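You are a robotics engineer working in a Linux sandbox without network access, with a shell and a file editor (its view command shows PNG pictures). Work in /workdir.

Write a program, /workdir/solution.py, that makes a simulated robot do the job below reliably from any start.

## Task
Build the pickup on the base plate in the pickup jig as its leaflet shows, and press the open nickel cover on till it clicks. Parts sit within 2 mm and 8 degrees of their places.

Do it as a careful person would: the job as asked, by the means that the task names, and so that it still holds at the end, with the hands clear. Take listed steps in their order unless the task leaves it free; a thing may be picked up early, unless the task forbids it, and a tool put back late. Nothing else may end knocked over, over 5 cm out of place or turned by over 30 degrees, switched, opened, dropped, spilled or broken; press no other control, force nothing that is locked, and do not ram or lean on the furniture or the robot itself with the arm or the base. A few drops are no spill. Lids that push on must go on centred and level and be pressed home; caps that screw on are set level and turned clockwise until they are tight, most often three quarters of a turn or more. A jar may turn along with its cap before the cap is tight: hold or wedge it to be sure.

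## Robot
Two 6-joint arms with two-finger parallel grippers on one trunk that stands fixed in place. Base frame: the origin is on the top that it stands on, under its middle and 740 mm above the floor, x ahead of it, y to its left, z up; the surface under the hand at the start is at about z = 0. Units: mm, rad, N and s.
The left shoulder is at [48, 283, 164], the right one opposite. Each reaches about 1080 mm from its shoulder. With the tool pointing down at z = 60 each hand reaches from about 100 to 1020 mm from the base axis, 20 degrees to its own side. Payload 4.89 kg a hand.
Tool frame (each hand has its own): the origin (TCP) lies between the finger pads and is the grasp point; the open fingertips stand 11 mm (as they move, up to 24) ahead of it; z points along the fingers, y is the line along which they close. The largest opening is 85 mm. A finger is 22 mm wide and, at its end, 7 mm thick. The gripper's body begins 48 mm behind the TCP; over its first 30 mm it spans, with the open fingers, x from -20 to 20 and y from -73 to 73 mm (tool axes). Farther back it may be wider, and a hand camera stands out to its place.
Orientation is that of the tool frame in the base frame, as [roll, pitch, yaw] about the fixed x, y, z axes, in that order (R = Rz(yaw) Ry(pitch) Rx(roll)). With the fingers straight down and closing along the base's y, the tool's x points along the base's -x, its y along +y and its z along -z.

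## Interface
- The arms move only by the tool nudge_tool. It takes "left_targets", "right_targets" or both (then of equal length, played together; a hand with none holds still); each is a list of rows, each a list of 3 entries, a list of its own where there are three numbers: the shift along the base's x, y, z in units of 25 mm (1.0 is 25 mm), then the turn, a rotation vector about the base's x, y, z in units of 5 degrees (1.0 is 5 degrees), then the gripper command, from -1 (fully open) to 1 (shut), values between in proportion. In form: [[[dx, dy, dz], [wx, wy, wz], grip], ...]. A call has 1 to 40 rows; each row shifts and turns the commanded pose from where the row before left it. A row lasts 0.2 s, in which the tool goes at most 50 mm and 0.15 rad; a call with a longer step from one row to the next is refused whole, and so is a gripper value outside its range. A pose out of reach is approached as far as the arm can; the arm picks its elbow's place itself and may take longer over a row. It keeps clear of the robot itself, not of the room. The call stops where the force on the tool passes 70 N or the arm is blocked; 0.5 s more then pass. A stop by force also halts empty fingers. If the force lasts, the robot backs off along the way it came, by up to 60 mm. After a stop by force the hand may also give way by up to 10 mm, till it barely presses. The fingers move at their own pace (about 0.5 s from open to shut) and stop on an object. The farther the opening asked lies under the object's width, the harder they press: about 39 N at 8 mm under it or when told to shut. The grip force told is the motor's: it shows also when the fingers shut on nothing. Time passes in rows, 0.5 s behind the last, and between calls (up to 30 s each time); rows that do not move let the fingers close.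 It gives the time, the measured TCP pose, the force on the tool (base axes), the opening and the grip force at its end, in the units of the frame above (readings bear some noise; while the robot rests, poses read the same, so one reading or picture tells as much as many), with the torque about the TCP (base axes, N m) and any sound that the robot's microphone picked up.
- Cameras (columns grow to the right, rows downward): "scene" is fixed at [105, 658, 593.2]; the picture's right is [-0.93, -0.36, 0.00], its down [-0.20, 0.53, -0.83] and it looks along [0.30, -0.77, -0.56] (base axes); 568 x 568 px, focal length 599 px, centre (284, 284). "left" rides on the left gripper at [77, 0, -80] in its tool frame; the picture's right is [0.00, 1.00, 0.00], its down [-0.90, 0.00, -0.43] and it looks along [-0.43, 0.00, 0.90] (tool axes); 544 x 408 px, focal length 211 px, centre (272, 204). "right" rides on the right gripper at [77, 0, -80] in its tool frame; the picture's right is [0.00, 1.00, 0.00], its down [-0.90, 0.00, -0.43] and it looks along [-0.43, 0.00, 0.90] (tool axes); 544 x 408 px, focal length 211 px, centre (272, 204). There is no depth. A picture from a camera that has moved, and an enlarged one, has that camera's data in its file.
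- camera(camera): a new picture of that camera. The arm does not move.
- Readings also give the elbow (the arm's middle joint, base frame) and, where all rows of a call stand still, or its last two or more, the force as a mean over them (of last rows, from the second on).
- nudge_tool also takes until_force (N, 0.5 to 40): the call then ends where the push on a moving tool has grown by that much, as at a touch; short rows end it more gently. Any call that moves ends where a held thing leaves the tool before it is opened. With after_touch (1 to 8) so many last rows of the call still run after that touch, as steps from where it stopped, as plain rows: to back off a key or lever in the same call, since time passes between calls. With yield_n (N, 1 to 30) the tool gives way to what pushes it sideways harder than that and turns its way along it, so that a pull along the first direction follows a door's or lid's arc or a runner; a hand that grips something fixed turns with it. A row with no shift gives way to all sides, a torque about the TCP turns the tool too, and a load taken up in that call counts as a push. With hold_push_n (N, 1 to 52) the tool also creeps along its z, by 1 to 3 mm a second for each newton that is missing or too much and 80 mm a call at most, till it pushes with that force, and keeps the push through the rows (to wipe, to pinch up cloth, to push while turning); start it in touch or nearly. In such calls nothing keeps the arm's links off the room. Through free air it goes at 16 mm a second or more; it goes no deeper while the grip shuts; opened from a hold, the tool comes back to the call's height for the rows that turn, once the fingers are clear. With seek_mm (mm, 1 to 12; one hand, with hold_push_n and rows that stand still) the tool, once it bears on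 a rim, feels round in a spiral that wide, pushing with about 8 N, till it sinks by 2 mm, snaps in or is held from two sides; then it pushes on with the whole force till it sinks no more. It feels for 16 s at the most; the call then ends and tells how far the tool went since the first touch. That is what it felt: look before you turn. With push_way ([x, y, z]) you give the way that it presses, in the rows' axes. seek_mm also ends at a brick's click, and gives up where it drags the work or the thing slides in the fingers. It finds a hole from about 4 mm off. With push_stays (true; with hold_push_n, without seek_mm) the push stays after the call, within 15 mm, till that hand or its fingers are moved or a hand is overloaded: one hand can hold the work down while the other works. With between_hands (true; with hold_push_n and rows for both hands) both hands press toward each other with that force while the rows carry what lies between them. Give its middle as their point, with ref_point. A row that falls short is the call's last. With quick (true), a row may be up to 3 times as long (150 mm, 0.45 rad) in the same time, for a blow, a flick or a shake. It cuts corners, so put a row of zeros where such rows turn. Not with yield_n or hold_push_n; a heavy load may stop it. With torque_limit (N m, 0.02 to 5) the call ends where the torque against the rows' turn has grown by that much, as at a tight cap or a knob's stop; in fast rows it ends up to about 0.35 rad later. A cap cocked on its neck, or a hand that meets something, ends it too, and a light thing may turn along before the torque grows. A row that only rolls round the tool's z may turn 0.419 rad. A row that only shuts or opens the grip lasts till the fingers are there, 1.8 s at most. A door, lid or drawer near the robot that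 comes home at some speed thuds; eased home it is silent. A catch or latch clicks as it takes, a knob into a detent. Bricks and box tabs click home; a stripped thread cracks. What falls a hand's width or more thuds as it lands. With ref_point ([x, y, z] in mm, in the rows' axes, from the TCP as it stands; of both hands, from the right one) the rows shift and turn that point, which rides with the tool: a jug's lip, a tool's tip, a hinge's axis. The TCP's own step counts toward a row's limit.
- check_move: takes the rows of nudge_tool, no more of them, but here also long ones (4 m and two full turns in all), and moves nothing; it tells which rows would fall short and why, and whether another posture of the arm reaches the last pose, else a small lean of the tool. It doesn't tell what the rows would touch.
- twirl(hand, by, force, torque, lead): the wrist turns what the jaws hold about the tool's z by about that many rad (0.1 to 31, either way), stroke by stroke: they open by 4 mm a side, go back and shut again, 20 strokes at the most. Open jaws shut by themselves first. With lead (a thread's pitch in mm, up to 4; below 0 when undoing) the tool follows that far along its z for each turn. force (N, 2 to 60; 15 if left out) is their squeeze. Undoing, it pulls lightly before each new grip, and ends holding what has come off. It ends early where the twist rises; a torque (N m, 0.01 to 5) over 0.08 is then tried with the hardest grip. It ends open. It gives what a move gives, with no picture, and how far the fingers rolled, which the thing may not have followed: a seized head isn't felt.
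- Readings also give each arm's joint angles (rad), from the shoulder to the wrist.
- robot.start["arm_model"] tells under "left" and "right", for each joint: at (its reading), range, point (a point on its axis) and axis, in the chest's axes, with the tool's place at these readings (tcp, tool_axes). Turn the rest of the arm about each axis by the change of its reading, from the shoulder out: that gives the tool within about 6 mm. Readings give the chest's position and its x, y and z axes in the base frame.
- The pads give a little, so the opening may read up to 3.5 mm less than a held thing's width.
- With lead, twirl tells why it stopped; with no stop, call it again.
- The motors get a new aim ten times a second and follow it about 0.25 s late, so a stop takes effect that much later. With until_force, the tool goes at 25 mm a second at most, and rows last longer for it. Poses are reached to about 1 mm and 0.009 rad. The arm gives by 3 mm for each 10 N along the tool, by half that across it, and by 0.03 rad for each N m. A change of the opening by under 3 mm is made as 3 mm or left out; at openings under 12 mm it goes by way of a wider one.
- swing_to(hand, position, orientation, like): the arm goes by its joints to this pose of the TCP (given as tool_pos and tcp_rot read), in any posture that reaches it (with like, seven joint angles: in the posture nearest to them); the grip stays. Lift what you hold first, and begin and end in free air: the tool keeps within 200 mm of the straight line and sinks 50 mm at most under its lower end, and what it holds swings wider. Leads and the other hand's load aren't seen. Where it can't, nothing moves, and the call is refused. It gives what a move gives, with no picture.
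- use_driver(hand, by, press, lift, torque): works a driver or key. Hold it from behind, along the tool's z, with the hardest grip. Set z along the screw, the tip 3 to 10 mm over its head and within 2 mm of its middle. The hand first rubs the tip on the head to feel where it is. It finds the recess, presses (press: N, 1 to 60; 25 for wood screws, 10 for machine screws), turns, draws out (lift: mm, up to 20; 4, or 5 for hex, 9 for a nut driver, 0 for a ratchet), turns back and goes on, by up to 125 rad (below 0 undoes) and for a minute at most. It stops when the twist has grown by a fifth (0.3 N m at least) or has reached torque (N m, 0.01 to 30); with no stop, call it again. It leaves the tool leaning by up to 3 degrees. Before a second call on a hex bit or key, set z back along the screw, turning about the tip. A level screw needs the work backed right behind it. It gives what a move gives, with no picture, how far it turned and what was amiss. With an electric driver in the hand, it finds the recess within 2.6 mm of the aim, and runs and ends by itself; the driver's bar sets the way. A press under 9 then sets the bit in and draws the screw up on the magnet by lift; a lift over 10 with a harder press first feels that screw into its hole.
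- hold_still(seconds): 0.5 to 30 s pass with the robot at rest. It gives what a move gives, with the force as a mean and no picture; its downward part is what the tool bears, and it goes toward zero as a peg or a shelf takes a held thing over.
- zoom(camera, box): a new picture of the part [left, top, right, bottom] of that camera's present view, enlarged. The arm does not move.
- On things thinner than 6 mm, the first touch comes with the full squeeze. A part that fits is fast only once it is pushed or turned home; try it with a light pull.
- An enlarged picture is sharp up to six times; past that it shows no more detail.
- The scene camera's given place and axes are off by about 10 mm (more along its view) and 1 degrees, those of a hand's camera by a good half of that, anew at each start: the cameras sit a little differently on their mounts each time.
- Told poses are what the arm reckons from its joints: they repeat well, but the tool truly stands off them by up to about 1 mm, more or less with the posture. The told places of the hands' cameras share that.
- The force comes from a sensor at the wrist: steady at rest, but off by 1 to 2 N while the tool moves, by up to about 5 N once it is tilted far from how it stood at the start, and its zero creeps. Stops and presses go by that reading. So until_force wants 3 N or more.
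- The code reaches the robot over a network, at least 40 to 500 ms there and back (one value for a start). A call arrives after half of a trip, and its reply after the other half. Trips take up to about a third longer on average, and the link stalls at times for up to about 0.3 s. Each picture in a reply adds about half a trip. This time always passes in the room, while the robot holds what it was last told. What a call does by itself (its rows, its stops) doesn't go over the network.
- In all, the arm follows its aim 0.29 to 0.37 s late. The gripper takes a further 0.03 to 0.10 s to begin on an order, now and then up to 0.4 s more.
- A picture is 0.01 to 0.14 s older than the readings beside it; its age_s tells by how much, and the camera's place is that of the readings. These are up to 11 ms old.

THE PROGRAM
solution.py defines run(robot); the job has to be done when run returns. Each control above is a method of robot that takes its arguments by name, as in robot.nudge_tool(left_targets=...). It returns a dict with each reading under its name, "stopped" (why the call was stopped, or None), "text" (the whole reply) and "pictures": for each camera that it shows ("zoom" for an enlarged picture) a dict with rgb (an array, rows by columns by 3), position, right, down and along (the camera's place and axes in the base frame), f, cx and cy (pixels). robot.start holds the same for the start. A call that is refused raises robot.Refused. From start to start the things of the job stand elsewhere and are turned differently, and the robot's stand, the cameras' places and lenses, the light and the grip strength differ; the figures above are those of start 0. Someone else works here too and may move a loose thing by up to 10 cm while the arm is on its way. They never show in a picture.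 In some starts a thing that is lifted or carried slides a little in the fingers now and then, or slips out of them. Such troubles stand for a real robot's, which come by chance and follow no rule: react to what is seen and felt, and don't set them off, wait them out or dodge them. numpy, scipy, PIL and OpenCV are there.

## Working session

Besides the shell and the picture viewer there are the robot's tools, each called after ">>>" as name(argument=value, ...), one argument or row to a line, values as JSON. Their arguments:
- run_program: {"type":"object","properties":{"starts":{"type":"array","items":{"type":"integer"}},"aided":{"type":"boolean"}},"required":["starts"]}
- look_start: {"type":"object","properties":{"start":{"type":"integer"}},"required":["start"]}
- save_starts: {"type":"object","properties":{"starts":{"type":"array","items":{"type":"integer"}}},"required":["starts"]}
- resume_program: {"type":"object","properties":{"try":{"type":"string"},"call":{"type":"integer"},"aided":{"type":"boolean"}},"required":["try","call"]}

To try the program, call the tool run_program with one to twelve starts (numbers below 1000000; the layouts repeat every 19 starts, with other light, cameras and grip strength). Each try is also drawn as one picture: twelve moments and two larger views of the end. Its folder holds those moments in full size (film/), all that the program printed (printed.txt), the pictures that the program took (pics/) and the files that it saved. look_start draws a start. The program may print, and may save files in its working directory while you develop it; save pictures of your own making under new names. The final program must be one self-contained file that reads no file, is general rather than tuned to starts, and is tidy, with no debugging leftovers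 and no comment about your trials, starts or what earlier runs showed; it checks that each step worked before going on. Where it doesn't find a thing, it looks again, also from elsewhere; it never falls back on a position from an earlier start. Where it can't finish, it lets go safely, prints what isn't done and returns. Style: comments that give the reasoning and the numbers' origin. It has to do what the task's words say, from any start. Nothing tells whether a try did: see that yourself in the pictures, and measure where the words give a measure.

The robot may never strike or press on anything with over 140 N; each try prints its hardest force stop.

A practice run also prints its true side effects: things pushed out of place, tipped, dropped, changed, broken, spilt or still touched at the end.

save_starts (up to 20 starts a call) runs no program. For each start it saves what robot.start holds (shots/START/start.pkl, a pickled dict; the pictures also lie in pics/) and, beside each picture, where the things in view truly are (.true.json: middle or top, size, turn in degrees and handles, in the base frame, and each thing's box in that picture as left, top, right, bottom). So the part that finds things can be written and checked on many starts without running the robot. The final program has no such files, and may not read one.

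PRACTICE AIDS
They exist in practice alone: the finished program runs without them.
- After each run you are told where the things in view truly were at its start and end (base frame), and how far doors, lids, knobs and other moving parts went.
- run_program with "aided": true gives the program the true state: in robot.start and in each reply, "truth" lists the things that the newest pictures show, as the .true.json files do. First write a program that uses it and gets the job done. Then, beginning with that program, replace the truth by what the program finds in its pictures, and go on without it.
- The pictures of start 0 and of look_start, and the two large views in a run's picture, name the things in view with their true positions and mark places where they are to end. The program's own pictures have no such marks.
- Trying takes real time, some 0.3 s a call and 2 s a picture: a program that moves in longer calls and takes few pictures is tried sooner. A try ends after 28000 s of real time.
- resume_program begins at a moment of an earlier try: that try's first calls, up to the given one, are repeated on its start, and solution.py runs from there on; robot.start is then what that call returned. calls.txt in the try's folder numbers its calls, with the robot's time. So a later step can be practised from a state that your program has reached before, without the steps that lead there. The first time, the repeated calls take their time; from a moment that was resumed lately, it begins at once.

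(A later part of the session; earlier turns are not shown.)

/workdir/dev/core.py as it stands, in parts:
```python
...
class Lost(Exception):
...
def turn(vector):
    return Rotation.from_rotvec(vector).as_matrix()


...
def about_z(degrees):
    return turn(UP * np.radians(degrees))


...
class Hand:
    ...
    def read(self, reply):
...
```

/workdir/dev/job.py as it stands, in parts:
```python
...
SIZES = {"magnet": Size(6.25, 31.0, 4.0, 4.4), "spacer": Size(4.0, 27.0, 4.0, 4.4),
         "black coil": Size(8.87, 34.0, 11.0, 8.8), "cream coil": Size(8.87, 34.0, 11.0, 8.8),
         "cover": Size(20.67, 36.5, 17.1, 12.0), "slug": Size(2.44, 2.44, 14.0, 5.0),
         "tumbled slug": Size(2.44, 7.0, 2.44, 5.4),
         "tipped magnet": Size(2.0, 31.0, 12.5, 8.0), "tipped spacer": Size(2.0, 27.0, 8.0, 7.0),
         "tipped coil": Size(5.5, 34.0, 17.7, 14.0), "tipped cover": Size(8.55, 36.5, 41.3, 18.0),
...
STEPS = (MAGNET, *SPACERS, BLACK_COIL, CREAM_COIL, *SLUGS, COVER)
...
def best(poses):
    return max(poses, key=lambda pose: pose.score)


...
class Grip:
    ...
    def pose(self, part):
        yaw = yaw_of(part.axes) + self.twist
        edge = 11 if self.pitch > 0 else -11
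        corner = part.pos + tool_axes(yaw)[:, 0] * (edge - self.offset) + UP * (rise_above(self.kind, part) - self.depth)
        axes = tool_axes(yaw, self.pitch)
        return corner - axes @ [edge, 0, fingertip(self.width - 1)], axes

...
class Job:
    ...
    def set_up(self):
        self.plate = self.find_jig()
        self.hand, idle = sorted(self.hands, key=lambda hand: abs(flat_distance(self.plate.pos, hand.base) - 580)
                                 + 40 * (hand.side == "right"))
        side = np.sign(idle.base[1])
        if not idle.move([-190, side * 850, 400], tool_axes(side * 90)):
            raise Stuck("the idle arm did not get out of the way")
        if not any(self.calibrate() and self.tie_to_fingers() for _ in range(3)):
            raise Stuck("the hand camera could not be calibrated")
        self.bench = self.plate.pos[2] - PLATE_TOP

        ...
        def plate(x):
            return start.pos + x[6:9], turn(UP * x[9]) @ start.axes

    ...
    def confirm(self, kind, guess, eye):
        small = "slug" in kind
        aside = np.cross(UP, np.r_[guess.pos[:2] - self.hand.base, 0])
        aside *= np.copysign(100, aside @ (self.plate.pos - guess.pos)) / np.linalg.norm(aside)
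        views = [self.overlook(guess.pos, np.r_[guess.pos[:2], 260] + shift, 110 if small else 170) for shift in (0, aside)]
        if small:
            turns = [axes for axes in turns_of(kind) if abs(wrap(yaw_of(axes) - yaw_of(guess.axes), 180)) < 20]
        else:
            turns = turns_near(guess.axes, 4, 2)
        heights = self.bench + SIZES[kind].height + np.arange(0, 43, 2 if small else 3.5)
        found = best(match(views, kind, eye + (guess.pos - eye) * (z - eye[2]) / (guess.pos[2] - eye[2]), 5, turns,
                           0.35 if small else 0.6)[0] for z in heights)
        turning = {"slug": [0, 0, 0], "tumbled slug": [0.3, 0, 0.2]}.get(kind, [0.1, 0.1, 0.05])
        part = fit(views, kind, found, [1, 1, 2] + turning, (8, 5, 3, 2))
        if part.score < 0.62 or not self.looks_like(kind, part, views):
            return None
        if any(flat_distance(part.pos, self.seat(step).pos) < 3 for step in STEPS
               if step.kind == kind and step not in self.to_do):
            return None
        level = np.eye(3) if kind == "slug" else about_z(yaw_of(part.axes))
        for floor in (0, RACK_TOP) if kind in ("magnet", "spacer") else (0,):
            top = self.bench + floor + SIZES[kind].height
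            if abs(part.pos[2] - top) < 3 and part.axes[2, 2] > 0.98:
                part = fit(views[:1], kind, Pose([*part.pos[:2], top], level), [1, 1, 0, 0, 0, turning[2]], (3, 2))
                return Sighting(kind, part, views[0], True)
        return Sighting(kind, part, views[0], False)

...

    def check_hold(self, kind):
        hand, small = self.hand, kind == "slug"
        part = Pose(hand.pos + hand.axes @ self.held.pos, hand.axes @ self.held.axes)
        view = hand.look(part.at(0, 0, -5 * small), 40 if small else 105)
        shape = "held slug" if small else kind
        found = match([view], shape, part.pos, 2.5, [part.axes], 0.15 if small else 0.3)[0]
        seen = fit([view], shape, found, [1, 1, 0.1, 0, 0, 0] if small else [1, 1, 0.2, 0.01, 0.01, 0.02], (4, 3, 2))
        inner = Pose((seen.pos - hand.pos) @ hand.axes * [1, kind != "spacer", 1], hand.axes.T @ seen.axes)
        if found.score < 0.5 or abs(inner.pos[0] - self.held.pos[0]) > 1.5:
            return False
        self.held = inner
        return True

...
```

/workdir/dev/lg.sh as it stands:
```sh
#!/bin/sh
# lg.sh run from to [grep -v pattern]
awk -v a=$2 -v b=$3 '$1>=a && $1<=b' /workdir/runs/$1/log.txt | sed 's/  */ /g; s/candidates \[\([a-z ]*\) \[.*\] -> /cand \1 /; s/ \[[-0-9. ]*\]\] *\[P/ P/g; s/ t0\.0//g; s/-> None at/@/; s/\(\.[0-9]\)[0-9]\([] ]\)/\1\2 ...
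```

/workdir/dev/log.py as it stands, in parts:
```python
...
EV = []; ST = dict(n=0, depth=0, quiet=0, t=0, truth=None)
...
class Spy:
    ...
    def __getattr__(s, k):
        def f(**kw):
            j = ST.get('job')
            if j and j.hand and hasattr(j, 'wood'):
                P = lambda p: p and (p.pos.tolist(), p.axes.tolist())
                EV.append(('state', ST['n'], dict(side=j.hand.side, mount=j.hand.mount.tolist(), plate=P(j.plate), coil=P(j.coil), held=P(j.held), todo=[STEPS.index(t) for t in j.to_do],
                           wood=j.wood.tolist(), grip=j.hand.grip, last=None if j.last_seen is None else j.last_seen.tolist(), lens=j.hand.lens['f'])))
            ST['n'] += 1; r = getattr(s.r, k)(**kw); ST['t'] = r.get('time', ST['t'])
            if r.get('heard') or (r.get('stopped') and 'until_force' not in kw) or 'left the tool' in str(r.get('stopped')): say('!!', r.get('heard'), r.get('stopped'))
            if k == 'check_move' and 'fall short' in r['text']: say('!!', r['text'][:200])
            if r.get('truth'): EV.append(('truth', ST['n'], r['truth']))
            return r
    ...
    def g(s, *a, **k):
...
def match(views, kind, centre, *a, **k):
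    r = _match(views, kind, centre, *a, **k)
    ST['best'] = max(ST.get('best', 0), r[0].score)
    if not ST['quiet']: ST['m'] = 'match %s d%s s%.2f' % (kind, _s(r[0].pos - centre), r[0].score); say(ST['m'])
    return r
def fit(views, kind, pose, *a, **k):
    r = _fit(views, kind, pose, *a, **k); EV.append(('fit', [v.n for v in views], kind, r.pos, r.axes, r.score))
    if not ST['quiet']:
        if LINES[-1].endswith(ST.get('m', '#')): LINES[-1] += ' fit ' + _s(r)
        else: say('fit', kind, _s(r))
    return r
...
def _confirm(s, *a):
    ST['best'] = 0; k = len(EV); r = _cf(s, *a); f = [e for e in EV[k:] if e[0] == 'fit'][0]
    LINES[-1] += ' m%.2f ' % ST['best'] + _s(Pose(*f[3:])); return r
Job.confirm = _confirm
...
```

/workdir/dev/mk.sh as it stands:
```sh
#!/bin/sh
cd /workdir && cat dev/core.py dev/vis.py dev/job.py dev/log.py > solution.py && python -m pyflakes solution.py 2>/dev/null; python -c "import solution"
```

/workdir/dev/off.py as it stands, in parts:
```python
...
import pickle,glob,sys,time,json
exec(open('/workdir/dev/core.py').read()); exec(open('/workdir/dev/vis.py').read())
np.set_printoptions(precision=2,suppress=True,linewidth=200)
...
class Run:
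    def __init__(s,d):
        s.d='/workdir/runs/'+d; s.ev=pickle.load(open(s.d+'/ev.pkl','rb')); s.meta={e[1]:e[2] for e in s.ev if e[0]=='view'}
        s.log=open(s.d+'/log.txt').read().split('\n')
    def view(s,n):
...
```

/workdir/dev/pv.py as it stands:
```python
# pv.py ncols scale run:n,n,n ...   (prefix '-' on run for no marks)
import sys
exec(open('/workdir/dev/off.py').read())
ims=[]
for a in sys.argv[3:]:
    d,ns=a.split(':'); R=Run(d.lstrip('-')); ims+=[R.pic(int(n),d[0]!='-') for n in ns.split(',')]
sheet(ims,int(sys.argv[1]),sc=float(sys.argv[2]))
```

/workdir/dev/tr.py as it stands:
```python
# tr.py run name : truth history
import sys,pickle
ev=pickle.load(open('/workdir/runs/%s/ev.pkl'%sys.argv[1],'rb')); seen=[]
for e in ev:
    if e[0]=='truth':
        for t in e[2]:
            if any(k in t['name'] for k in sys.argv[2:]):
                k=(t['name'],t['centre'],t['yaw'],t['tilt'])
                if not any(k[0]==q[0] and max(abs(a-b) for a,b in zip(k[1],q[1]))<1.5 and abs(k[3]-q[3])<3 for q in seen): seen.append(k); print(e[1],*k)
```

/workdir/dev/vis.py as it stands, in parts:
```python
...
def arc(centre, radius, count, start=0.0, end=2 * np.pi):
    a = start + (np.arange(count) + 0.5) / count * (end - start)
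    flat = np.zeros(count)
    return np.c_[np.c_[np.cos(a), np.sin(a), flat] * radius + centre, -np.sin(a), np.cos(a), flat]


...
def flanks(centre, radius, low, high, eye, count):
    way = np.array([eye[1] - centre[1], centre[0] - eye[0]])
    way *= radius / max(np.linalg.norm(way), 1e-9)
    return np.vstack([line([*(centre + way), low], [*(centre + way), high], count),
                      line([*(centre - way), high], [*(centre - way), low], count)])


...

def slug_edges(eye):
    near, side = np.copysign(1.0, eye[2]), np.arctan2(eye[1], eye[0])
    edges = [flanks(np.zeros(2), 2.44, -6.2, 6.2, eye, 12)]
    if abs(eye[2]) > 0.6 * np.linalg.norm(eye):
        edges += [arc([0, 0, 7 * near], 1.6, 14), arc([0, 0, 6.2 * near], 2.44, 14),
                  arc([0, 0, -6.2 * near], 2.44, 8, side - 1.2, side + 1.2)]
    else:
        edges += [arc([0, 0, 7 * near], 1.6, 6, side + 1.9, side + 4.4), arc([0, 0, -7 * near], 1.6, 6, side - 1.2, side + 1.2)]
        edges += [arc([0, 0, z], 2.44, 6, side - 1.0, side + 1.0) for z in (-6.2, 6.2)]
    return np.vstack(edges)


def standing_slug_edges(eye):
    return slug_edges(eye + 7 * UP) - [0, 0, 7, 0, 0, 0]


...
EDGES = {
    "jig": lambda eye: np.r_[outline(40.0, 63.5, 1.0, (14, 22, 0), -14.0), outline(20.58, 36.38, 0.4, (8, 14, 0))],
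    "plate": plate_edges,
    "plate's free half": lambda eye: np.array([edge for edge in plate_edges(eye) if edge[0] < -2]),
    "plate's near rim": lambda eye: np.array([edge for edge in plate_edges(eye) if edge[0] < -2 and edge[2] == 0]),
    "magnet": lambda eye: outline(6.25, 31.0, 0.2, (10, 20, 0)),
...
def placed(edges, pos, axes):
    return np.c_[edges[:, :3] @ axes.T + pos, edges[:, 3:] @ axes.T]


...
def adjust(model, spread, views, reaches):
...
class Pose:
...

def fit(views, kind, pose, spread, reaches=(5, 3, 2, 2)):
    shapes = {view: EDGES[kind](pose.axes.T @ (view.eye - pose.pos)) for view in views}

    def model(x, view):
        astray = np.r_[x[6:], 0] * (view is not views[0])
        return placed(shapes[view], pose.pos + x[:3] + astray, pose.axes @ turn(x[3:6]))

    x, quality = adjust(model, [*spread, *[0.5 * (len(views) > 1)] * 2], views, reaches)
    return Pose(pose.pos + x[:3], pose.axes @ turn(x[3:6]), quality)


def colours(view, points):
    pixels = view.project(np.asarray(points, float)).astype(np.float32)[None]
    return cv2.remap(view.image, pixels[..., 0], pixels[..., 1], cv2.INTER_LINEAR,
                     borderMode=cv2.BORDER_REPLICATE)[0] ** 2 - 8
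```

View /workdir/pics/a.png

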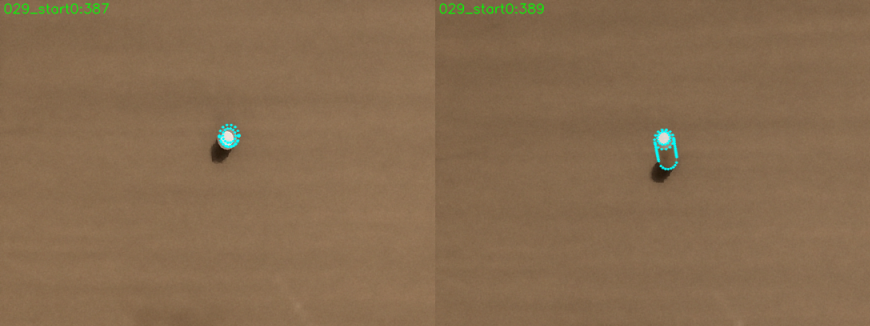

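```bash
cd /workdir && python3 - <<'E'
p='/workdir/dev/vis.py'; s=open(p).read()
a=s.index("def fit("); b=s.index("def colours(")
s=s[:a]+'''def fit(views, kind, pose, spread, reaches=(5, 3, 2, 2)):
    shapes = {view: EDGES[kind](pose.axes.T @ (view.eye - pose.pos)) for view in views}

    def moved(x):
        return pose.pos + x[:3], pose.axes @ turn(x[3:])

    x, quality = adjust(lambda x, view: placed(shapes[view], *moved(x)), spread, views, reaches)
    return Pose(*moved(x), quality)


def triangulate(views, kind, pose, cell):
    alone = [fit([view], kind, match([view], kind, pose.pos, 2.0, [pose.axes], cell)[0], [1, 1, 0, 0, 0, 0], (3, 2))
             for view in views]
    rays = [(view.eye - part.pos) / (view.eye - part.pos)[2] for view, part in zip(views, alone)]
    apart, parallax = alone[1].pos - alone[0].pos, rays[0] - rays[1]
    higher = apart @ parallax / (parallax @ parallax + 1e-3)
    views[1].eye = views[1].eye - (apart - higher * parallax)
    return Pose(alone[0].pos + higher * rays[0], pose.axes)


'''+s[b:]
open(p,'w').write(s)
p='/workdir/dev/job.py'; s=open(p).read()
s=s.replace('''        heights = self.bench + SIZES[kind].height + np.arange(0, 43, 2 if small else 3.5)
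        found = best(match(views, kind, eye + (guess.pos - eye) * (z - eye[2]) / (guess.pos[2] - eye[2]), 5, turns,
                           0.35 if small else 0.6)[0] for z in heights)
''','''        heights = self.bench + SIZES[kind].height + np.arange(0, 43, 2 if small else 3.5)
        ray, cell = (guess.pos - eye) / (guess.pos - eye)[2], 0.35 if small else 0.6
        found = best(match(views, kind, eye + ray * (z - eye[2]), 7, turns, cell)[0] for z in heights)
''').replace("part = fit(views, kind, found, [1, 1, 2] + turning, (8, 5, 3, 2))","part = fit(views, kind, triangulate(views, kind, found, cell), [1, 1, 2] + turning)")
open(p,'w').write(s)
p='/workdir/dev/log.py'; s=open(p).read()
s=s.replace("f = [e for e in EV[k:] if e[0] == 'fit'][0]\n","f = [e for e in EV[k:] if e[0] == 'fit' and len(e[1]) == 2][0]\n    EV[k:] = [e for e in EV[k:] if e[0] != 'fit'] + [f, ('confirm', f[1], a[0], a[1].pos, a[1].axes, a[2], bool(r))]\n")
open(p,'w').write(s)
E
cat > /tmp/t.py <<'E'
exec(open('/workdir/dev/off.py').read()); exec(open('/workdir/dev/job.py').read())
import re
from multiprocessing import Pool
def one(d):
    res=[]
    R=Run(d); j=Job.__new__(Job); st=[e for e in R.ev if e[0]=='state'][-1][2]; j.wood=np.array(st['wood']); j.plate=Pose(st['plate'][0],np.eye(3)); j.bench=j.plate.pos[2]-26; j.to_do=list(STEPS); j.coil=j.plate
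    class H: base=np.array([60,-420.])
    j.hand=H; global fit; f0=fit; F=[]
    def fit(v,*a): r=f0(v,*a); (len(v)==2 and F.append(r)); return r
    for l in R.log:
        m=re.match(r' *(\d+) +confirm \[(.*?) P\((\S+) (\S+) (\S+) y(\S+) t(\S+) s\S+ \[(\S+) (\S+) (\S+)\]\]',l)
        if not m or int(m[1])>1100: continue
        n=int(m[1]); k=m[2]; g=[float(x) for x in m.groups()[2:]]; vs=[R.view(n-2),R.view(n)]; it=iter(vs); j.overlook=lambda *a: next(it); F.clear()
        r=j.confirm(k,Pose(g[:3],about_z(g[3])),np.array(g[5:])); p=F[0]
        if k=='slug' and abs(p.pos[0]-325)<2 and p.pos[2]>40: continue
        res.append(((k,'-> None' not in l),p.score,'%d%s z%.1f t%d'%(100*p.score,'+' if r else '',p.pos[2],np.degrees(np.arccos(min(1,p.axes[2,2]))))))
    return res
res={}
with Pool(2) as P:
  for r in P.map(one,('029_start0','029_start8','028_start1')):
    for k,*v in r: res.setdefault(k,[]).append(v)
for k,v in sorted(res.items()): print(k,len(v),' | '.join(x[1] for x in sorted(v)[::-1][:(22 if k[1] else 9)]))
E
OMP_NUM_THREADS=1 python3 /tmp/t.py
```

```text
('black coil', False) 3 84 z12.5 t0 | 80 z10.5 t1 | 77 z12.7 t0
('black coil', True) 4 98+ z12.3 t0 | 98+ z11.0 t0 | 93+ z11.0 t0 | 88+ z12.1 t1
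('cover', False) 4 41 z15.9 t5 | 40 z16.2 t5 | 39 z16.3 t1 | 38 z17.3 t0
('cover', True) 2 99+ z17.8 t0 | 99+ z17.4 t0
('cream coil', False) 1 0 z50.6 t0
('cream coil', True) 4 100+ z11.7 t0 | 100+ z11.6 t0 | 100+ z11.2 t0 | 100+ z11.2 t0
('magnet', True) 3 89+ z18.9 t2 | 85+ z30.6 t4 | 82+ z18.9 t4
('overturned coil', False) 1 100 z11.3 t0
('overturned cover', False) 2 48 z18.0 t2 | 46 z16.4 t2
('overturned cover', True) 1 99+ z18.0 t0
('slug', False) 88 54 z10.4 t0 | 50 z44.5 t0 | 50 z13.6 t0 | 49 z42.9 t0 | 49 z20.4 t0 | 49 z43.9 t0 | 48 z44.1 t0 | 47 z11.6 t0 | 46 z45.9 t0
('slug', True) 11 99+ z15.3 t0 | 97+ z14.3 t0 | 96+ z15.0 t0 | 77+ z14.0 t0 | 73+ z17.8 t0 | 65+ z17.0 t0 | 65+ z17.0 t0 | 64+ z13.6 t0 | 62+ z15.7 t0 | 57 z13.3 t0 | 57 z13.4 t0
('spacer', True) 4 100+ z18.7 t1 | 99+ z19.1 t1 | 94+ z18.3 t0 | 90+ z18.4 t1
('tipped coil', False) 15 56 z22.2 t3 | 50 z17.7 t3 | 49 z33.9 t1 | 44 z37.5 t2 | 42 z52.2 t1 | 40 z33.5 t3 | 39 z19.1 t4 | 38 z21.6 t3 | 29 z17.2 t1
('tipped coil', True) 4 90+ z17.9 t0 | 83+ z17.7 t0 | 78+ z17.9 t0 | 78+ z18.3 t1
('tipped cover', True) 2 94+ z41.6 t1 | 85+ z40.9 t0
('tumbled slug', False) 42 54 z16.9 t6 | 54 z5.1 t0 | 52 z13.3 t2 | 50 z13.4 t5 | 50 z13.3 t6 | 48 z17.8 t2 | 47 z16.9 t1 | 47 z6.4 t9 | 45 z11.2 t5
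('tumbled slug', True) 13 100+ z2.9 t1 | 98+ z3.9 t0 | 98+ z3.6 t0 | 98+ z3.1 t0 | 97+ z2.4 t0 | 95+ z3.5 t0 | 94+ z6.5 t44 | 78+ z2.9 t0 | 77+ z2.6 t0 | 70+ z3.4 t1 | 67 z12.7 t2 | 66+ z2.0 t2 | 61 z16.2 t3
```

```bash
cd /workdir && python3 - <<'E'
p='/workdir/dev/vis.py'; s=open(p).read()
a=s.index("def slug_edges("); b=s.index("def standing_slug_edges(")
s=s[:a]+'''def slug_edges(eye):
    near, side = np.copysign(1.0, eye[2]), np.arctan2(eye[1], eye[0])
    end_on = abs(eye[2]) / np.linalg.norm(eye)
    end = [arc([0, 0, 7 * near], 1.6, 14), arc([0, 0, 6.2 * near], 2.44, 14)]
    sides = [flanks(np.zeros(2), 2.44, -6.2, 6.2, eye, 12), arc([0, 0, -6.2 * near], 2.44, 8, side - 1.1, side + 1.1)]
    if end_on > 0.6:
        return np.vstack(end if end_on > 0.99 else end + sides)
    return np.vstack(sides + [arc([0, 0, 7 * near], 1.6, 6, side + 1.9, side + 4.4),
                              arc([0, 0, 6.2 * near], 2.44, 6, side - 1.0, side + 1.0),
                              arc([0, 0, -7 * near], 1.6, 6, side - 1.2, side + 1.2)])


'''+s[b:]
open(p,'w').write(s)
E
OMP_NUM_THREADS=1 python3 /tmp/t.py | grep slug
```

```text
('slug', False) 89 51 z43.0 t0 | 49 z44.0 t0 | 48 z45.9 t0 | 47 z44.0 t0 | 45 z12.1 t0 | 43 z12.7 t0 | 43 z43.3 t0 | 42 z45.3 t0 | 42 z7.1 t0
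('slug', True) 11 100+ z14.2 t0 | 98+ z15.3 t0 | 98+ z15.2 t0 | 97+ z14.9 t0 | 97+ z14.3 t0 | 94+ z15.0 t0 | 94+ z14.6 t0 | 92+ z15.9 t0 | 92+ z14.7 t0 | 91+ z15.7 t0 | 91+ z14.1 t0
('tumbled slug', False) 42 55 z5.1 t0 | 53 z17.6 t2 | 49 z13.4 t6 | 49 z17.9 t2 | 48 z13.3 t5 | 48 z8.3 t8 | 48 z3.8 t3 | 48 z16.3 t1 | 45 z17.1 t3
('tumbled slug', True) 13 100+ z2.9 t1 | 99+ z3.9 t0 | 99+ z3.6 t0 | 98+ z3.1 t0 | 97+ z2.4 t0 | 95+ z3.5 t0 | 95+ z6.5 t44 | 72+ z2.9 t0 | 69+ z3.4 t1 | 69+ z4.0 t0 | 65+ z2.0 t2 | 63 z15.0 t3 | 53 z17.8 t2
```

```bash
cd /workdir && dev/mk.sh
```

```text
(no output)
```

>>> run_program(
  starts=[46,58],
  aided=true,
)

```text
start 46: the program ran to its end; ended at 1465 s after 1082 calls; force stops 0; side effects: none; picture: runs/030_start46/film.png
truly, at the start (base frame, mm): bar magnet middle [307.0, 52.0, 16.0], turned -90.0 degrees; maple spacer middle [278.0, 50.0, 16.0], turned -90.0 degrees; maple spacer middle [362.0, 50.0, 16.0], turned -90.0 degrees; cream slug coil middle [460.0, -30.0, 6.0], turned 147.0 degrees; black screw coil middle [473.0, -241.0, 6.0], turned -133.0 degrees; pole slug middle [373.0, 2.0, 6.0], turned -61.0 degrees; pole slug middle [256.0, -135.0, 7.0], turned 93.0 degrees; pole slug middle [309.0, -21.0, 2.0], turned 177.0 degrees; pole slug middle [244.0, -168.0, 7.0], turned 51.0 degrees; pole slug middle [402.0, 13.0, 7.0], turned 135.0 degrees; pole slug middle [390.0, -199.0, 7.0], turned 69.0 degrees; open nickel cover middle [446.0, -112.0, 9.0], turned 67.0 degrees; pickup leaflet middle [629.0, -100.0, 133.0], turned -90.0 degrees; brass tuner washer middle [400.0, 240.0, 15.0], turned -90.0 degrees; brass tuner washer middle [400.0, 280.0, 15.0], turned -90.0 degrees;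 cracked bridge middle [355.0, -450.0, 8.0], turned -90.0 degrees
truly, at the end (base frame, mm): bar magnet middle [337.0, -101.0, 28.0], turned -90.0 degrees; maple spacer middle [322.0, -101.0, 28.0], turned 89.0 degrees; maple spacer middle [348.0, -101.0, 28.0], turned 90.0 degrees; cream slug coil middle [327.0, -101.0, 35.0], turned 90.0 degrees; black screw coil middle [345.0, -101.0, 35.0], turned -90.0 degrees; pole slug middle [326.0, -76.0, 38.0], turned 125.0 degrees; pole slug middle [327.0, -116.0, 38.0], turned 94.0 degrees; pole slug middle [327.0, -86.0, 38.0], turned 19.0 degrees; pole slug middle [326.0, -105.0, 38.0], turned 66.0 degrees; pole slug middle [327.0, -96.0, 38.0], turned 120.0 degrees; pole slug middle [326.0, -126.0, 38.0], turned 75.0 degrees; open nickel cover middle [335.0, -101.0, 35.0], turned 90.0 degrees; pickup base plate middle [341.0, -114.0, 24.0], turned -90.0 degrees; pickup leaflet middle [629.0, -100.0, 133.0], turned -90.0 degrees; ukulele tuner middle [319.0, 218.0, 21.0], turned -90.0 degrees; brass tuner washer middle [400.0, 240.0, 15.0], turned -90.0 degrees
 calls 1082 t 1465.2 retries 2

start 58: the program ran to its end; ended at 849 s after 566 calls; force stops 0; side effects: none; picture: runs/030_start58/film.png
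truly, at the start (base frame, mm): bar magnet middle [329.0, 648.0, 16.0], turned -97.0 degrees; maple spacer middle [278.0, 650.0, 16.0], turned -90.0 degrees; maple spacer middle [362.0, 650.0, 16.0], turned -90.0 degrees; cream slug coil middle [296.0, 742.0, 6.0], turned -109.0 degrees; black screw coil middle [236.0, 492.0, 6.0], turned 24.0 degrees; pole slug middle [248.0, 565.0, 7.0], turned 6.0 degrees; pole slug middle [233.0, 301.0, 7.0], turned 82.0 degrees; open nickel cover middle [401.0, 746.0, 9.0], turned -169.0 degrees; brass thumb screw middle [320.0, 53.0, 62.0], turned -90.0 degrees; cover plate middle [320.0, -20.0, 66.0], turned -90.0 degrees; tuner nut middle [250.0, 918.0, 3.0], turned -90.0 degrees; tuner nut middle [250.0, 968.0, 3.0], turned -90.0 degrees; tuner nut middle [250.0, 868.0, 3.0], turned -90.0 degrees; ukulele tuner middle [319.0, 918.0, 21.0], turned -90.0 degrees; ukulele tuner middle [319.0, 968.0, 21.0], turned -90.0 degrees; ukulele tuner middle [319.0, 868.0, 21.0], turned -90.0 degrees
truly, at the end (base frame, mm): bar magnet middle [336.0, 500.0, 28.0], turned -90.0 degrees; maple spacer middle [322.0, 500.0, 28.0], turned 91.0 degrees; maple spacer middle [348.0, 498.0, 28.0], turned 90.0 degrees; cream slug coil middle [326.0, 499.0, 35.0], turned -90.0 degrees; black screw coil middle [344.0, 499.0, 35.0], turned 90.0 degrees; pole slug middle [326.0, 514.0, 38.0], turned -169.0 degrees; pole slug middle [326.0, 474.0, 38.0], turned 105.0 degrees; pole slug middle [326.0, 504.0, 38.0], turned 150.0 degrees; pole slug middle [326.0, 494.0, 38.0], turned 177.0 degrees; pole slug middle [326.0, 524.0, 38.0], turned -41.0 degrees; pole slug middle [326.0, 484.0, 38.0], turned 163.0 degrees; open nickel cover middle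 [336.0, 499.0, 35.0], turned -89.0 degrees; pickup base plate middle [341.0, 487.0, 24.0], turned -90.0 degrees; pickup leaflet middle [621.0, 516.0, 133.0], turned -89.0 degrees; ukulele tuner middle [319.0, 818.0, 21.0], turned -90.0 degrees; brass tuner washer middle [400.0, 840.0, 15.0], turned -90.0 degrees
 calls 566 t 849.0 retries 0
```

```bash
cd /workdir; cat > dev/sm.py <<'E'
# sm.py runprefix : one-line-per-event summary of irregularities
import sys,glob,re
for d in sorted(glob.glob('/workdir/runs/%s*'%sys.argv[1]),key=lambda d:int(d.split('start')[1])):
    try: L=open(d+'/log.txt').read().split('\n')
    except: print(d,'no log'); continue
    out=[]; last=None; step=''
    for l in L:
        m=re.match(r' *(\d+) +(.*)',l)
        if not m: continue
        n,t=m[1],m[2]
        if t.startswith('> attempt'):
            step=t[11:t.index(')')+1].replace(' ','').replace('.0','').replace('(0,0)','').replace('(0,','(')
            continue
        ev=None
        if t.startswith('X ') and not t.startswith(('X take Lost(\'the fingers did','X take Lost(\'the part','X take Lost(\'the %s'%'x','X turn_over','X park','X attempt')): ev=t.replace('Lost(','').replace('the ','')[:50]
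        elif t.startswith('> park'): ev='park'
        elif t.startswith('> turn_over'): ev='turn '+re.sub(r'(\.\d)\d',r'\1',t[14:].split(' s0')[0].split(' s1')[0])
        elif t.startswith('grasp -> False'): ev='blocked'
        elif t.startswith(('press','check_hold','seated','calibrate','tie_to')) and '-> False' in t: ev=t.split(' ')[0]+'F'+('('+t.split('[')[1].split(' V')[0]+')' if t.startswith('seated') and t.split('[')[1].split('(')[0].replace(' ','') not in step else '')
        elif t.startswith('!!') and 'snap' not in t and 'fall short' not in t and 'left the tool' not in t: ev=t[:70]
        elif t.startswith('END'): ev=t[:t.index('mount')] if 'mount' in t else t; step=''
        if ev:
            out.append((' || %s:'%step if step!=last else '')+' %s %s;'%(n,ev)); last=step
    print(d.split('/')[-1]+':',''.join(out)[:int(sys.argv[2]) if len(sys.argv)>2 else 900])
E
python3 dev/sm.py 030 1500; sed -i 's/<1.5 and/<float(__import__("os").environ.get("D",1.5)) and/' dev/tr.py; D=0.5 python3 dev/tr.py 030_start46 magnet "base plate" | tail -12; grep "match magnet\|match plate" runs/030_start46/log.txt | head -8
```

```text
030_start46:  || slug(15): 392 turn tumbled slug P(308.4 -20.7 3.8 y-3.1 t0.0; 433 seatedF; 443 turn tumbled slug P(182.4 9.5 3.8 y4.9 t0.0; 464 seatedF; || slug(25): 621 turn tumbled slug P(371.4 2.4 7.4 y-2.6 t44.6; 662 seatedF; 676 turn tumbled slug P(183.7 7.5 3.8 y5.2 t0.0; 682 X grasp 'tumbled slug is no longer there'); 688 seatedF; 694 turn tumbled slug P(198.8 76.5 3.8 y4.7 t0.0; 735 seatedF; 991 turn tumbled slug P(173.7 8.3 3.8 y18.7 t0.0; 1012 seatedF; || : 1082 END t=1465  ;
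030_start58:  || blackcoil(9,0): 172 park; 184 seatedF; || slug(-25): 289 park; 301 seatedF; || slug(25): 484 park; 496 seatedF; || : 566 END t=849  ;
1 pickup base plate [341.0, -113.0, 24.0] -90.0 0
73 bar magnet [306.0, 52.0, 16.0] -90.0 0
74 bar magnet [306.0, 52.0, 24.0] -90.0 0
75 bar magnet [306.0, 52.0, 72.0] -90.0 0
77 bar magnet [333.0, -162.0, 70.0] -90.0 0
79 bar magnet [334.0, -162.0, 47.0] -90.0 0
82 bar magnet [335.0, -100.0, 39.0] -90.0 0
83 bar magnet [335.0, -100.0, 33.0] -90.0 0
86 bar magnet [336.0, -100.0, 28.0] -90.0 1
220 bar magnet [337.0, -100.0, 28.0] -90.0 1
1075 bar magnet [337.0, -101.0, 28.0] -89.0 0
1075 pickup base plate [341.0, -114.0, 24.0] -90.0 0
  68    match magnet d[0.90 1.50 0.00] s0.98 fit P(306.85 54.29 19.37 y0.1 t0.0 s0.98)
  70    match magnet d[-0.30 0.30 0.00] s0.99 fit P(306.52 54.40 19.37 y0.2 t0.0 s0.98)
  78    match magnet d[-0.30 -0.30 0.00] s0.93 fit P(333.26 -159.95 74.25 y-0.4 t0.4 s0.72)
  80    match magnet d[-0.30 0.30 0.00] s0.92 fit P(333.65 -159.42 50.55 y-0.1 t0.4 s0.73)
  81   match plate d[0.90 1.80 0.00] s0.73 fit P(335.00 -97.89 27.37 y-0.0 t0.0 s0.79)
  92  match plate d[-0.90 -1.80 0.00] s0.86 fit P(334.04 -99.69 27.37 y-0.2 t0.0 s0.95)
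  92  match magnet d[0.90 0.00 0.00] s0.89 fit P(334.85 -99.83 31.37 y0.1 t0.0 s0.61)
 114   match plate d[-0.30 0.00 0.00] s0.89 fit P(333.75 -99.76 27.37 y-0.1 t0.0 s0.91)
```

```bash
cd /workdir && grep "END\|tie_to" runs/030_start*/log.txt | cut -c1-200; dev/lg.sh 030_start46 410 432 "cand\|match\|free" | grep lower;  dev/lg.sh 030_start46 640 700 "cand\|free\|plate\|coil\|slug top\|None m"; python3 dev/tr.py 030_start46 slug | awk '$1>640 && $1<1000' | cut -c1-50 | paste - - -; dev/lg.sh 030_start58 160 172 "cand\|open"
```

```text
runs/030_start46/log.txt:  41 tie_to_fingers [] -> True d[-1.26 -0.53 0.00] s0.74
runs/030_start46/log.txt:1082 END t=1465  mount [-0.68 -6.58 -4.01 10.58 -0.11 -8.93] P(334.28 -100.45 27.37 y0.0 t0.0 s0.78)
runs/030_start58/log.txt:  41 tie_to_fingers [] -> True d[1.14 -0.39 -0.00] s0.87
runs/030_start58/log.txt: 566 END t=849  mount [ 4.4   0.98 -4.97  4.49  9.25 -4.72] P(335.83 499.40 26.38 y0.8 t0.0 s0.61)
 417 lower [[310.2 -21.9 39.1]] -> -0.7 at [311.1 -22.3 38.4] F [-0.2 0.7 0.6] w 12.8 q 0.0 
 420 lower [[310.1 -21.7 24.7]] -> 0.3 at [310.0 -21.8 25.1] F [-0.6 0.7 2.3] w 12.8 q 0.1 
 426 lower [[184.0 10.5 45.2]] -> -0.1 at [183.6 9.9 45.1] F [-0.4 0.6 0.6] w 4.4 q 33.5 
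 427 lower [[184.0 10.5 23.2] 3.0 0.8] -> 1.6 at [183.5 9.8 24.9] F [-0.5 0.9 0.9] w 4.4 q 33.9 STOP
 641 > grasp [G(90,0,0) P(371.4 2.4 7.4 y-2.6 t44.6 s0.97)] t=852
 644 open_to [13.8] @ [371.6 3.0 94.4] F [-0.8 1.4 0.2] w 12.8 q 0.1 
 645 match tumbled slug d[1.9 -1.2 0.0] s0.9 fit P(373.2 1.3 7.4 y-2.1 t44.6 s0.97)
 646 lower [[373.2 1.3 46.9]] -> -0.1 at [374.5 1.2 46.8] F [-0.8 1.0 0.5] w 12.8 q 0.1 
 647 match tumbled slug d[0.0 -0.1 0.0] s0.8 fit P(373.1 1.1 7.4 y-2.2 t44.6 s0.95)
 649 lower [[373.1 1.1 22.1]] -> 8.9 at [373.2 1.5 31.1] F [-0.5 0.8 1.6] w 12.8 q 0.1 STOP
 650 open_to [-5.1] @ [373.2 1.5 31.1] F [-0.7 0.8 0.8] w 4.4 q 33.9 
 651 take -> G(90,0,0)
 651 > set_down [[184.2 10.4 1.3] R(y-85.0) 4.0] t=868
 655 lower [[184.2 10.4 45.2]] -> 0.4 at [184.7 9.9 45.7] F [-0.9 1.4 1.0] w 4.4 q 33.7 
 656 lower [[184.2 10.4 23.2] 3.0 0.8] -> 7.3 at [184.5 9.9 30.6] F [-0.5 0.5 1.2] w 4.4 q 33.6 STOP
 657 open_to [8.4] @ [184.5 10.0 30.6] F [-0.7 0.8 1.0] w 8.0 q 0.0 
 662 seated [slug(0, 25.0) V662] -> False
 662 > attempt [slug(0, 25.0)] t=892
 676 confirm [tumbled slug P(183.9 7.9 3.8 y5.0 s0.58) [192.2 -1.8 361.3]] -> [tumbled slug P(183.7 7.5 3.8 y5.2 s0.98) V674 True] m0.7 P(183.7 7.5 3.6 y5.1 t0.5 s0.97)
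 676 > turn_over [[tumbled slug P(183.7 7.5 3.8 y5.2 s0.98) V674 True]] t=908
 676 > grasp [G(-90,-65,-9) P(183.7 7.5 3.8 y5.2 s0.98)] t=908
 679 open_to [13.8] @ [186.2 -10.9 94.7] F [-1.1 1.9 0.4] w 14.0 q 0.1 
 680 match tumbled slug d[0.6 0.6 0.0] s0.8 fit P(184.4 8.1 3.8 y5.2 s0.88)
 681 lower [[186.1 -10.4 35.3]] -> -0.2 at [185.6 -10.7 35.1] F [-1.1 2.2 0.6] w 14.0 q 0.0 
 682 match tumbled slug d[-2.1 -2.8 0.0] s0.36
 682 X grasp Lost('the tumbled slug is no longer there')
 682 X turn_over Lost('the tumbled slug is no longer there')
 683 open_to [22.0] @ [185.6 -10.7 35.1] F [-1.3 2.1 0.6] w 22.0 q 0.0 
 688 seated [slug(0, 25.0) V688] -> False
 688 > attempt [slug(0, 25.0)] t=926
 694 confirm [tumbled slug P(198.2 76.5 3.8 y5.0 t45.8 s0.71) [192.7 -19.1 361.3]] -> [tumbled slug P(198.8 76.5 3.8 y4.7 s0.69) V692 True] m0.7 P(198.8 76.5 5.6 y5.0 t0.7 s0.80)
 694 > turn_over [[tumbled slug P(198.8 76.5 3.8 y4.7 s0.69) V692 True]] t=933
 694 > survey [] t=933
650 pole slug [373.0, 1.0, 6.0] -69.0 48	651 pole slug [373.0, 1.0, 14.0] -69.0 48	652 pole slug [373.0, 1.0, 71.0] -69.0 48
654 pole slug [184.0, 10.0, 71.0] 118.0 48	655 pole slug [185.0, 9.0, 21.0] 118.0 48	656 pole slug [184.0, 9.0, 6.0] 118.0 48
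657 pole slug [185.0, 7.0, 2.0] -175.0 90	681 pole slug [196.0, 61.0, 2.0] -175.0 90	682 pole slug [197.0, 67.0, 2.0] -175.0 90
683 pole slug [199.0, 76.0, 2.0] -175.0 90	724 pole slug [199.0, 76.0, 11.0] -174.0 90	725 pole slug [199.0, 76.0, 73.0] -174.0 90
727 pole slug [174.0, 8.0, 73.0] -160.0 90	728 pole slug [174.0, 8.0, 23.0] -160.0 90	729 pole slug [175.0, 8.0, 2.0] -160.0 90
 161 confirm [black coil P(235.6 492.4 11.3 y-64.0 s0.89) [313.9 542.8 364.2]] -> [black coil P(236.0 492.1 11.3 y-65.3 s0.85) V159 True] m0.8 P(235.8 492.0 10.6 y-65.3 t0.2 s0.82)
 162 > grasp [G(90,-24,-7) P(236.0 492.1 11.3 y-65.3 s0.85)] t=263
 166 match black coil d[0.3 0.9 0.0] s0.9 fit P(236.2 492.9 11.3 y-65.3 s0.98)
 167 lower [[239.6 494.4 46.7]] -> 1.0 at [239.1 494.1 47.8] F [-0.2 0.3 -0.1] w 27.2 q 0.0 
 168 match black coil d[0.0 0.3 0.0] s0.9 fit P(236.3 493.2 11.3 y-65.3 s0.97)
 170 lower [[239.6 494.7 28.9]] -> 0.7 at [239.7 494.8 29.7] F [-0.2 0.9 -0.3] w 27.2 q 0.1 
 172 take -> G(90,-24,-7)
 172 > park [-24] t=280
 172 free_spot [0] -> [[[446.1 510.3 0.3] 32.7] [[446.1 520.3 0.3] 34.0] [[426.1 380.3 0.3] 14.9] [[446.1 390.3 0.3] 15.6] [[436.1 380.3 0.3] 14.5] [[426.1 370.3 0.3] 13.3] [[446.1 380.3 0.3
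```

```bash
cd /workdir && awk '$1>=735 && $1<=991' runs/030_start46/log.txt | grep -v "confirm.*None" | sed 's/candidates \[\([a-z ]*\) .*\] -> /cand \1 /; s/\[[-0-9. ]*\]\]//g; s/ t[0-9.]* / /g; s/\(\.[0-9]\)[0-9] /\1 /g' | cut -c1-330; python3 dev/pv.py 3 0.9 -030_start46:737,674,989
```

```text
 735  match plate's near rim d[0.3 0.3 0.00] s0.8 fit P(334.4 -99.5 27.3 y-0.4 s0.87)
 735  match cream coil d[0.3 0.3 0.00] s0.7 fit P(325.2 -99.2 42.3 y-0.6 s0.83)
 735 inspect  -> V735
 735  match slug top d[-0.1 -0.6 0.00] s0.46
 735 seated [slug(0, 25.0) V735] -> False
 735 > attempt [slug(0, 25.0)] t=991
 737  cand slug [[P(260.4 86.7 15.3 y-0.0 s0.54)  [P(175.4 3.7 15.3 y-0.0 s0.48) ]
 737  cand tumbled slug [[P(173.4 8.2 3.8 y15.0 s0.65)  [P(265.4 90.2 3.8 y-65.0 s0.57)  [P(304.4 -45.3 3.8 y45.0 s0.54) ]
 757  cand slug [[P(327.1 -85.6 15.3 y-0.0 s0.83)  [P(327.1 -107.6 15.3 y-0.0 s0.81)  [P(327.6 -96.6 15.3 y-0.0 s0.79)  [P(286.1 -206.1 15.3 y-0.0 s0.78)  [P(345.1 -74.1 15.3 y-0.0 s0.75)  [P(307.1 230.8 15.3 y-0.0 s0.73)  [P(300.6 -42.6 15.3 y-0.0 s0.71)  [P(328.1 -118.6 15.3 y-0.0 s0.69) ]
 785  cand tumbled slug [[P(198.1 76.8 3.8 y5.0 s0.72)  [P(313.1 277.8 3.8 y-5.0 s0.69)  [P(312.6 226.8 3.8 y-5.0 s0.67)  [P(299.6 224.3 3.8 y5.0 s0.65)  [P(377.1 12.3 3.8 y-65.0 s0.63)  [P(337.1 372.3 3.8 y5.0 s0.63)  [P(305.1 328.3 3.8 y5.0 s0.62)  [P(307.1 291.8 3.8 y-5.0 s0.60) ]
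 949  > survey [] t=1266
 967  cand slug [[P(329.4 -113.0 15.3 y-0.0 s0.75)  [P(328.9 -101.0 15.3 y-0.0 s0.71)  [P(372.9 11.9 15.3 y-0.0 s0.71)  [P(329.4 -91.0 15.3 y-0.0 s0.71)  [P(300.9 -41.5 15.3 y-0.0 s0.68)  [P(339.9 -112.0 15.3 y-0.0 s0.65)  [P(339.9 -90.5 15.3 y-0.0 s0.65)  [P(339.9 -102.0 15.3 y-0.0 s0.62) ]
 983  cand tumbled slug [[P(332.9 -55.0 3.8 y-85.0 s0.77)  [P(173.9 8.4 3.8 y25.0 s0.73)  [P(105.9 -482.0 3.8 y-35.0 s0.70)  [P(331.9 -141.0 3.8 y-85.0 s0.69)  [P(410.9 228.4 3.8 y-15.0 s0.68)  [P(329.4 -125.5 3.8 y-5.0 s0.64)  [P(377.4 12.9 3.8 y-55.0 s0.63)  [P(332.9 272.4 3.8 y5.0 s0.61) ]
 991  confirm [tumbled slug P(173.9 8.4 3.8 y25.0 s0.73)  -> [tumbled slug P(173.7 8.3 3.8 y18.7 s0.96) V989 True] m0.7 P(173.8 8.2 1.3 y18.6 s0.65)
 991  > turn_over [[tumbled slug P(173.7 8.3 3.8 y18.7 s0.96) V989 True]] t=1323
 991   > grasp [G(-90,-65,-9) P(173.7 8.3 3.8 y18.7 s0.96)] t=1323
```

View /workdir/pics/a.png

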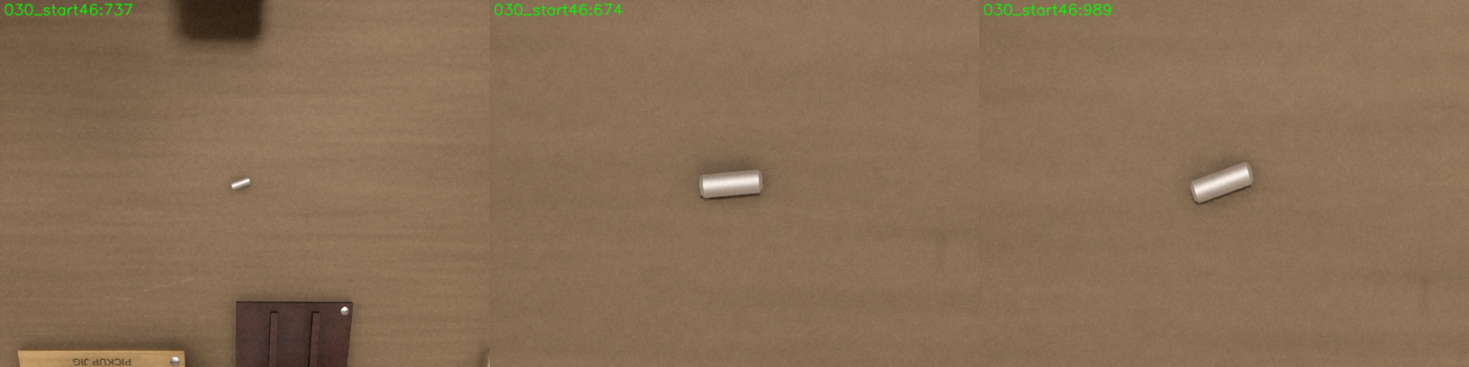

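```bash
cd /workdir && grep "confirm \[tumbled slug P(173" runs/030_start46/log.txt | cut -c1-200; python3 dev/pv.py 4 0.7 030_start46:747,749,989,991
```

```text
 749  confirm [tumbled slug P(173.40 8.20 3.81 y15.0 t0.0 s0.65) [182.68 -1.00 361.11]] -> None m0.69 P(173.94 8.49 2.53 y25.4 t0.8 s0.59)
 991  confirm [tumbled slug P(173.91 8.48 3.81 y25.0 t45.8 s0.73) [195.64 -129.91 363.01]] -> [tumbled slug P(173.71 8.36 3.81 y18.7 t0.0 s0.96) V989 True] m0.71 P(173.81 8.28 1.31 y18.6 t0.5 s0.65)
```

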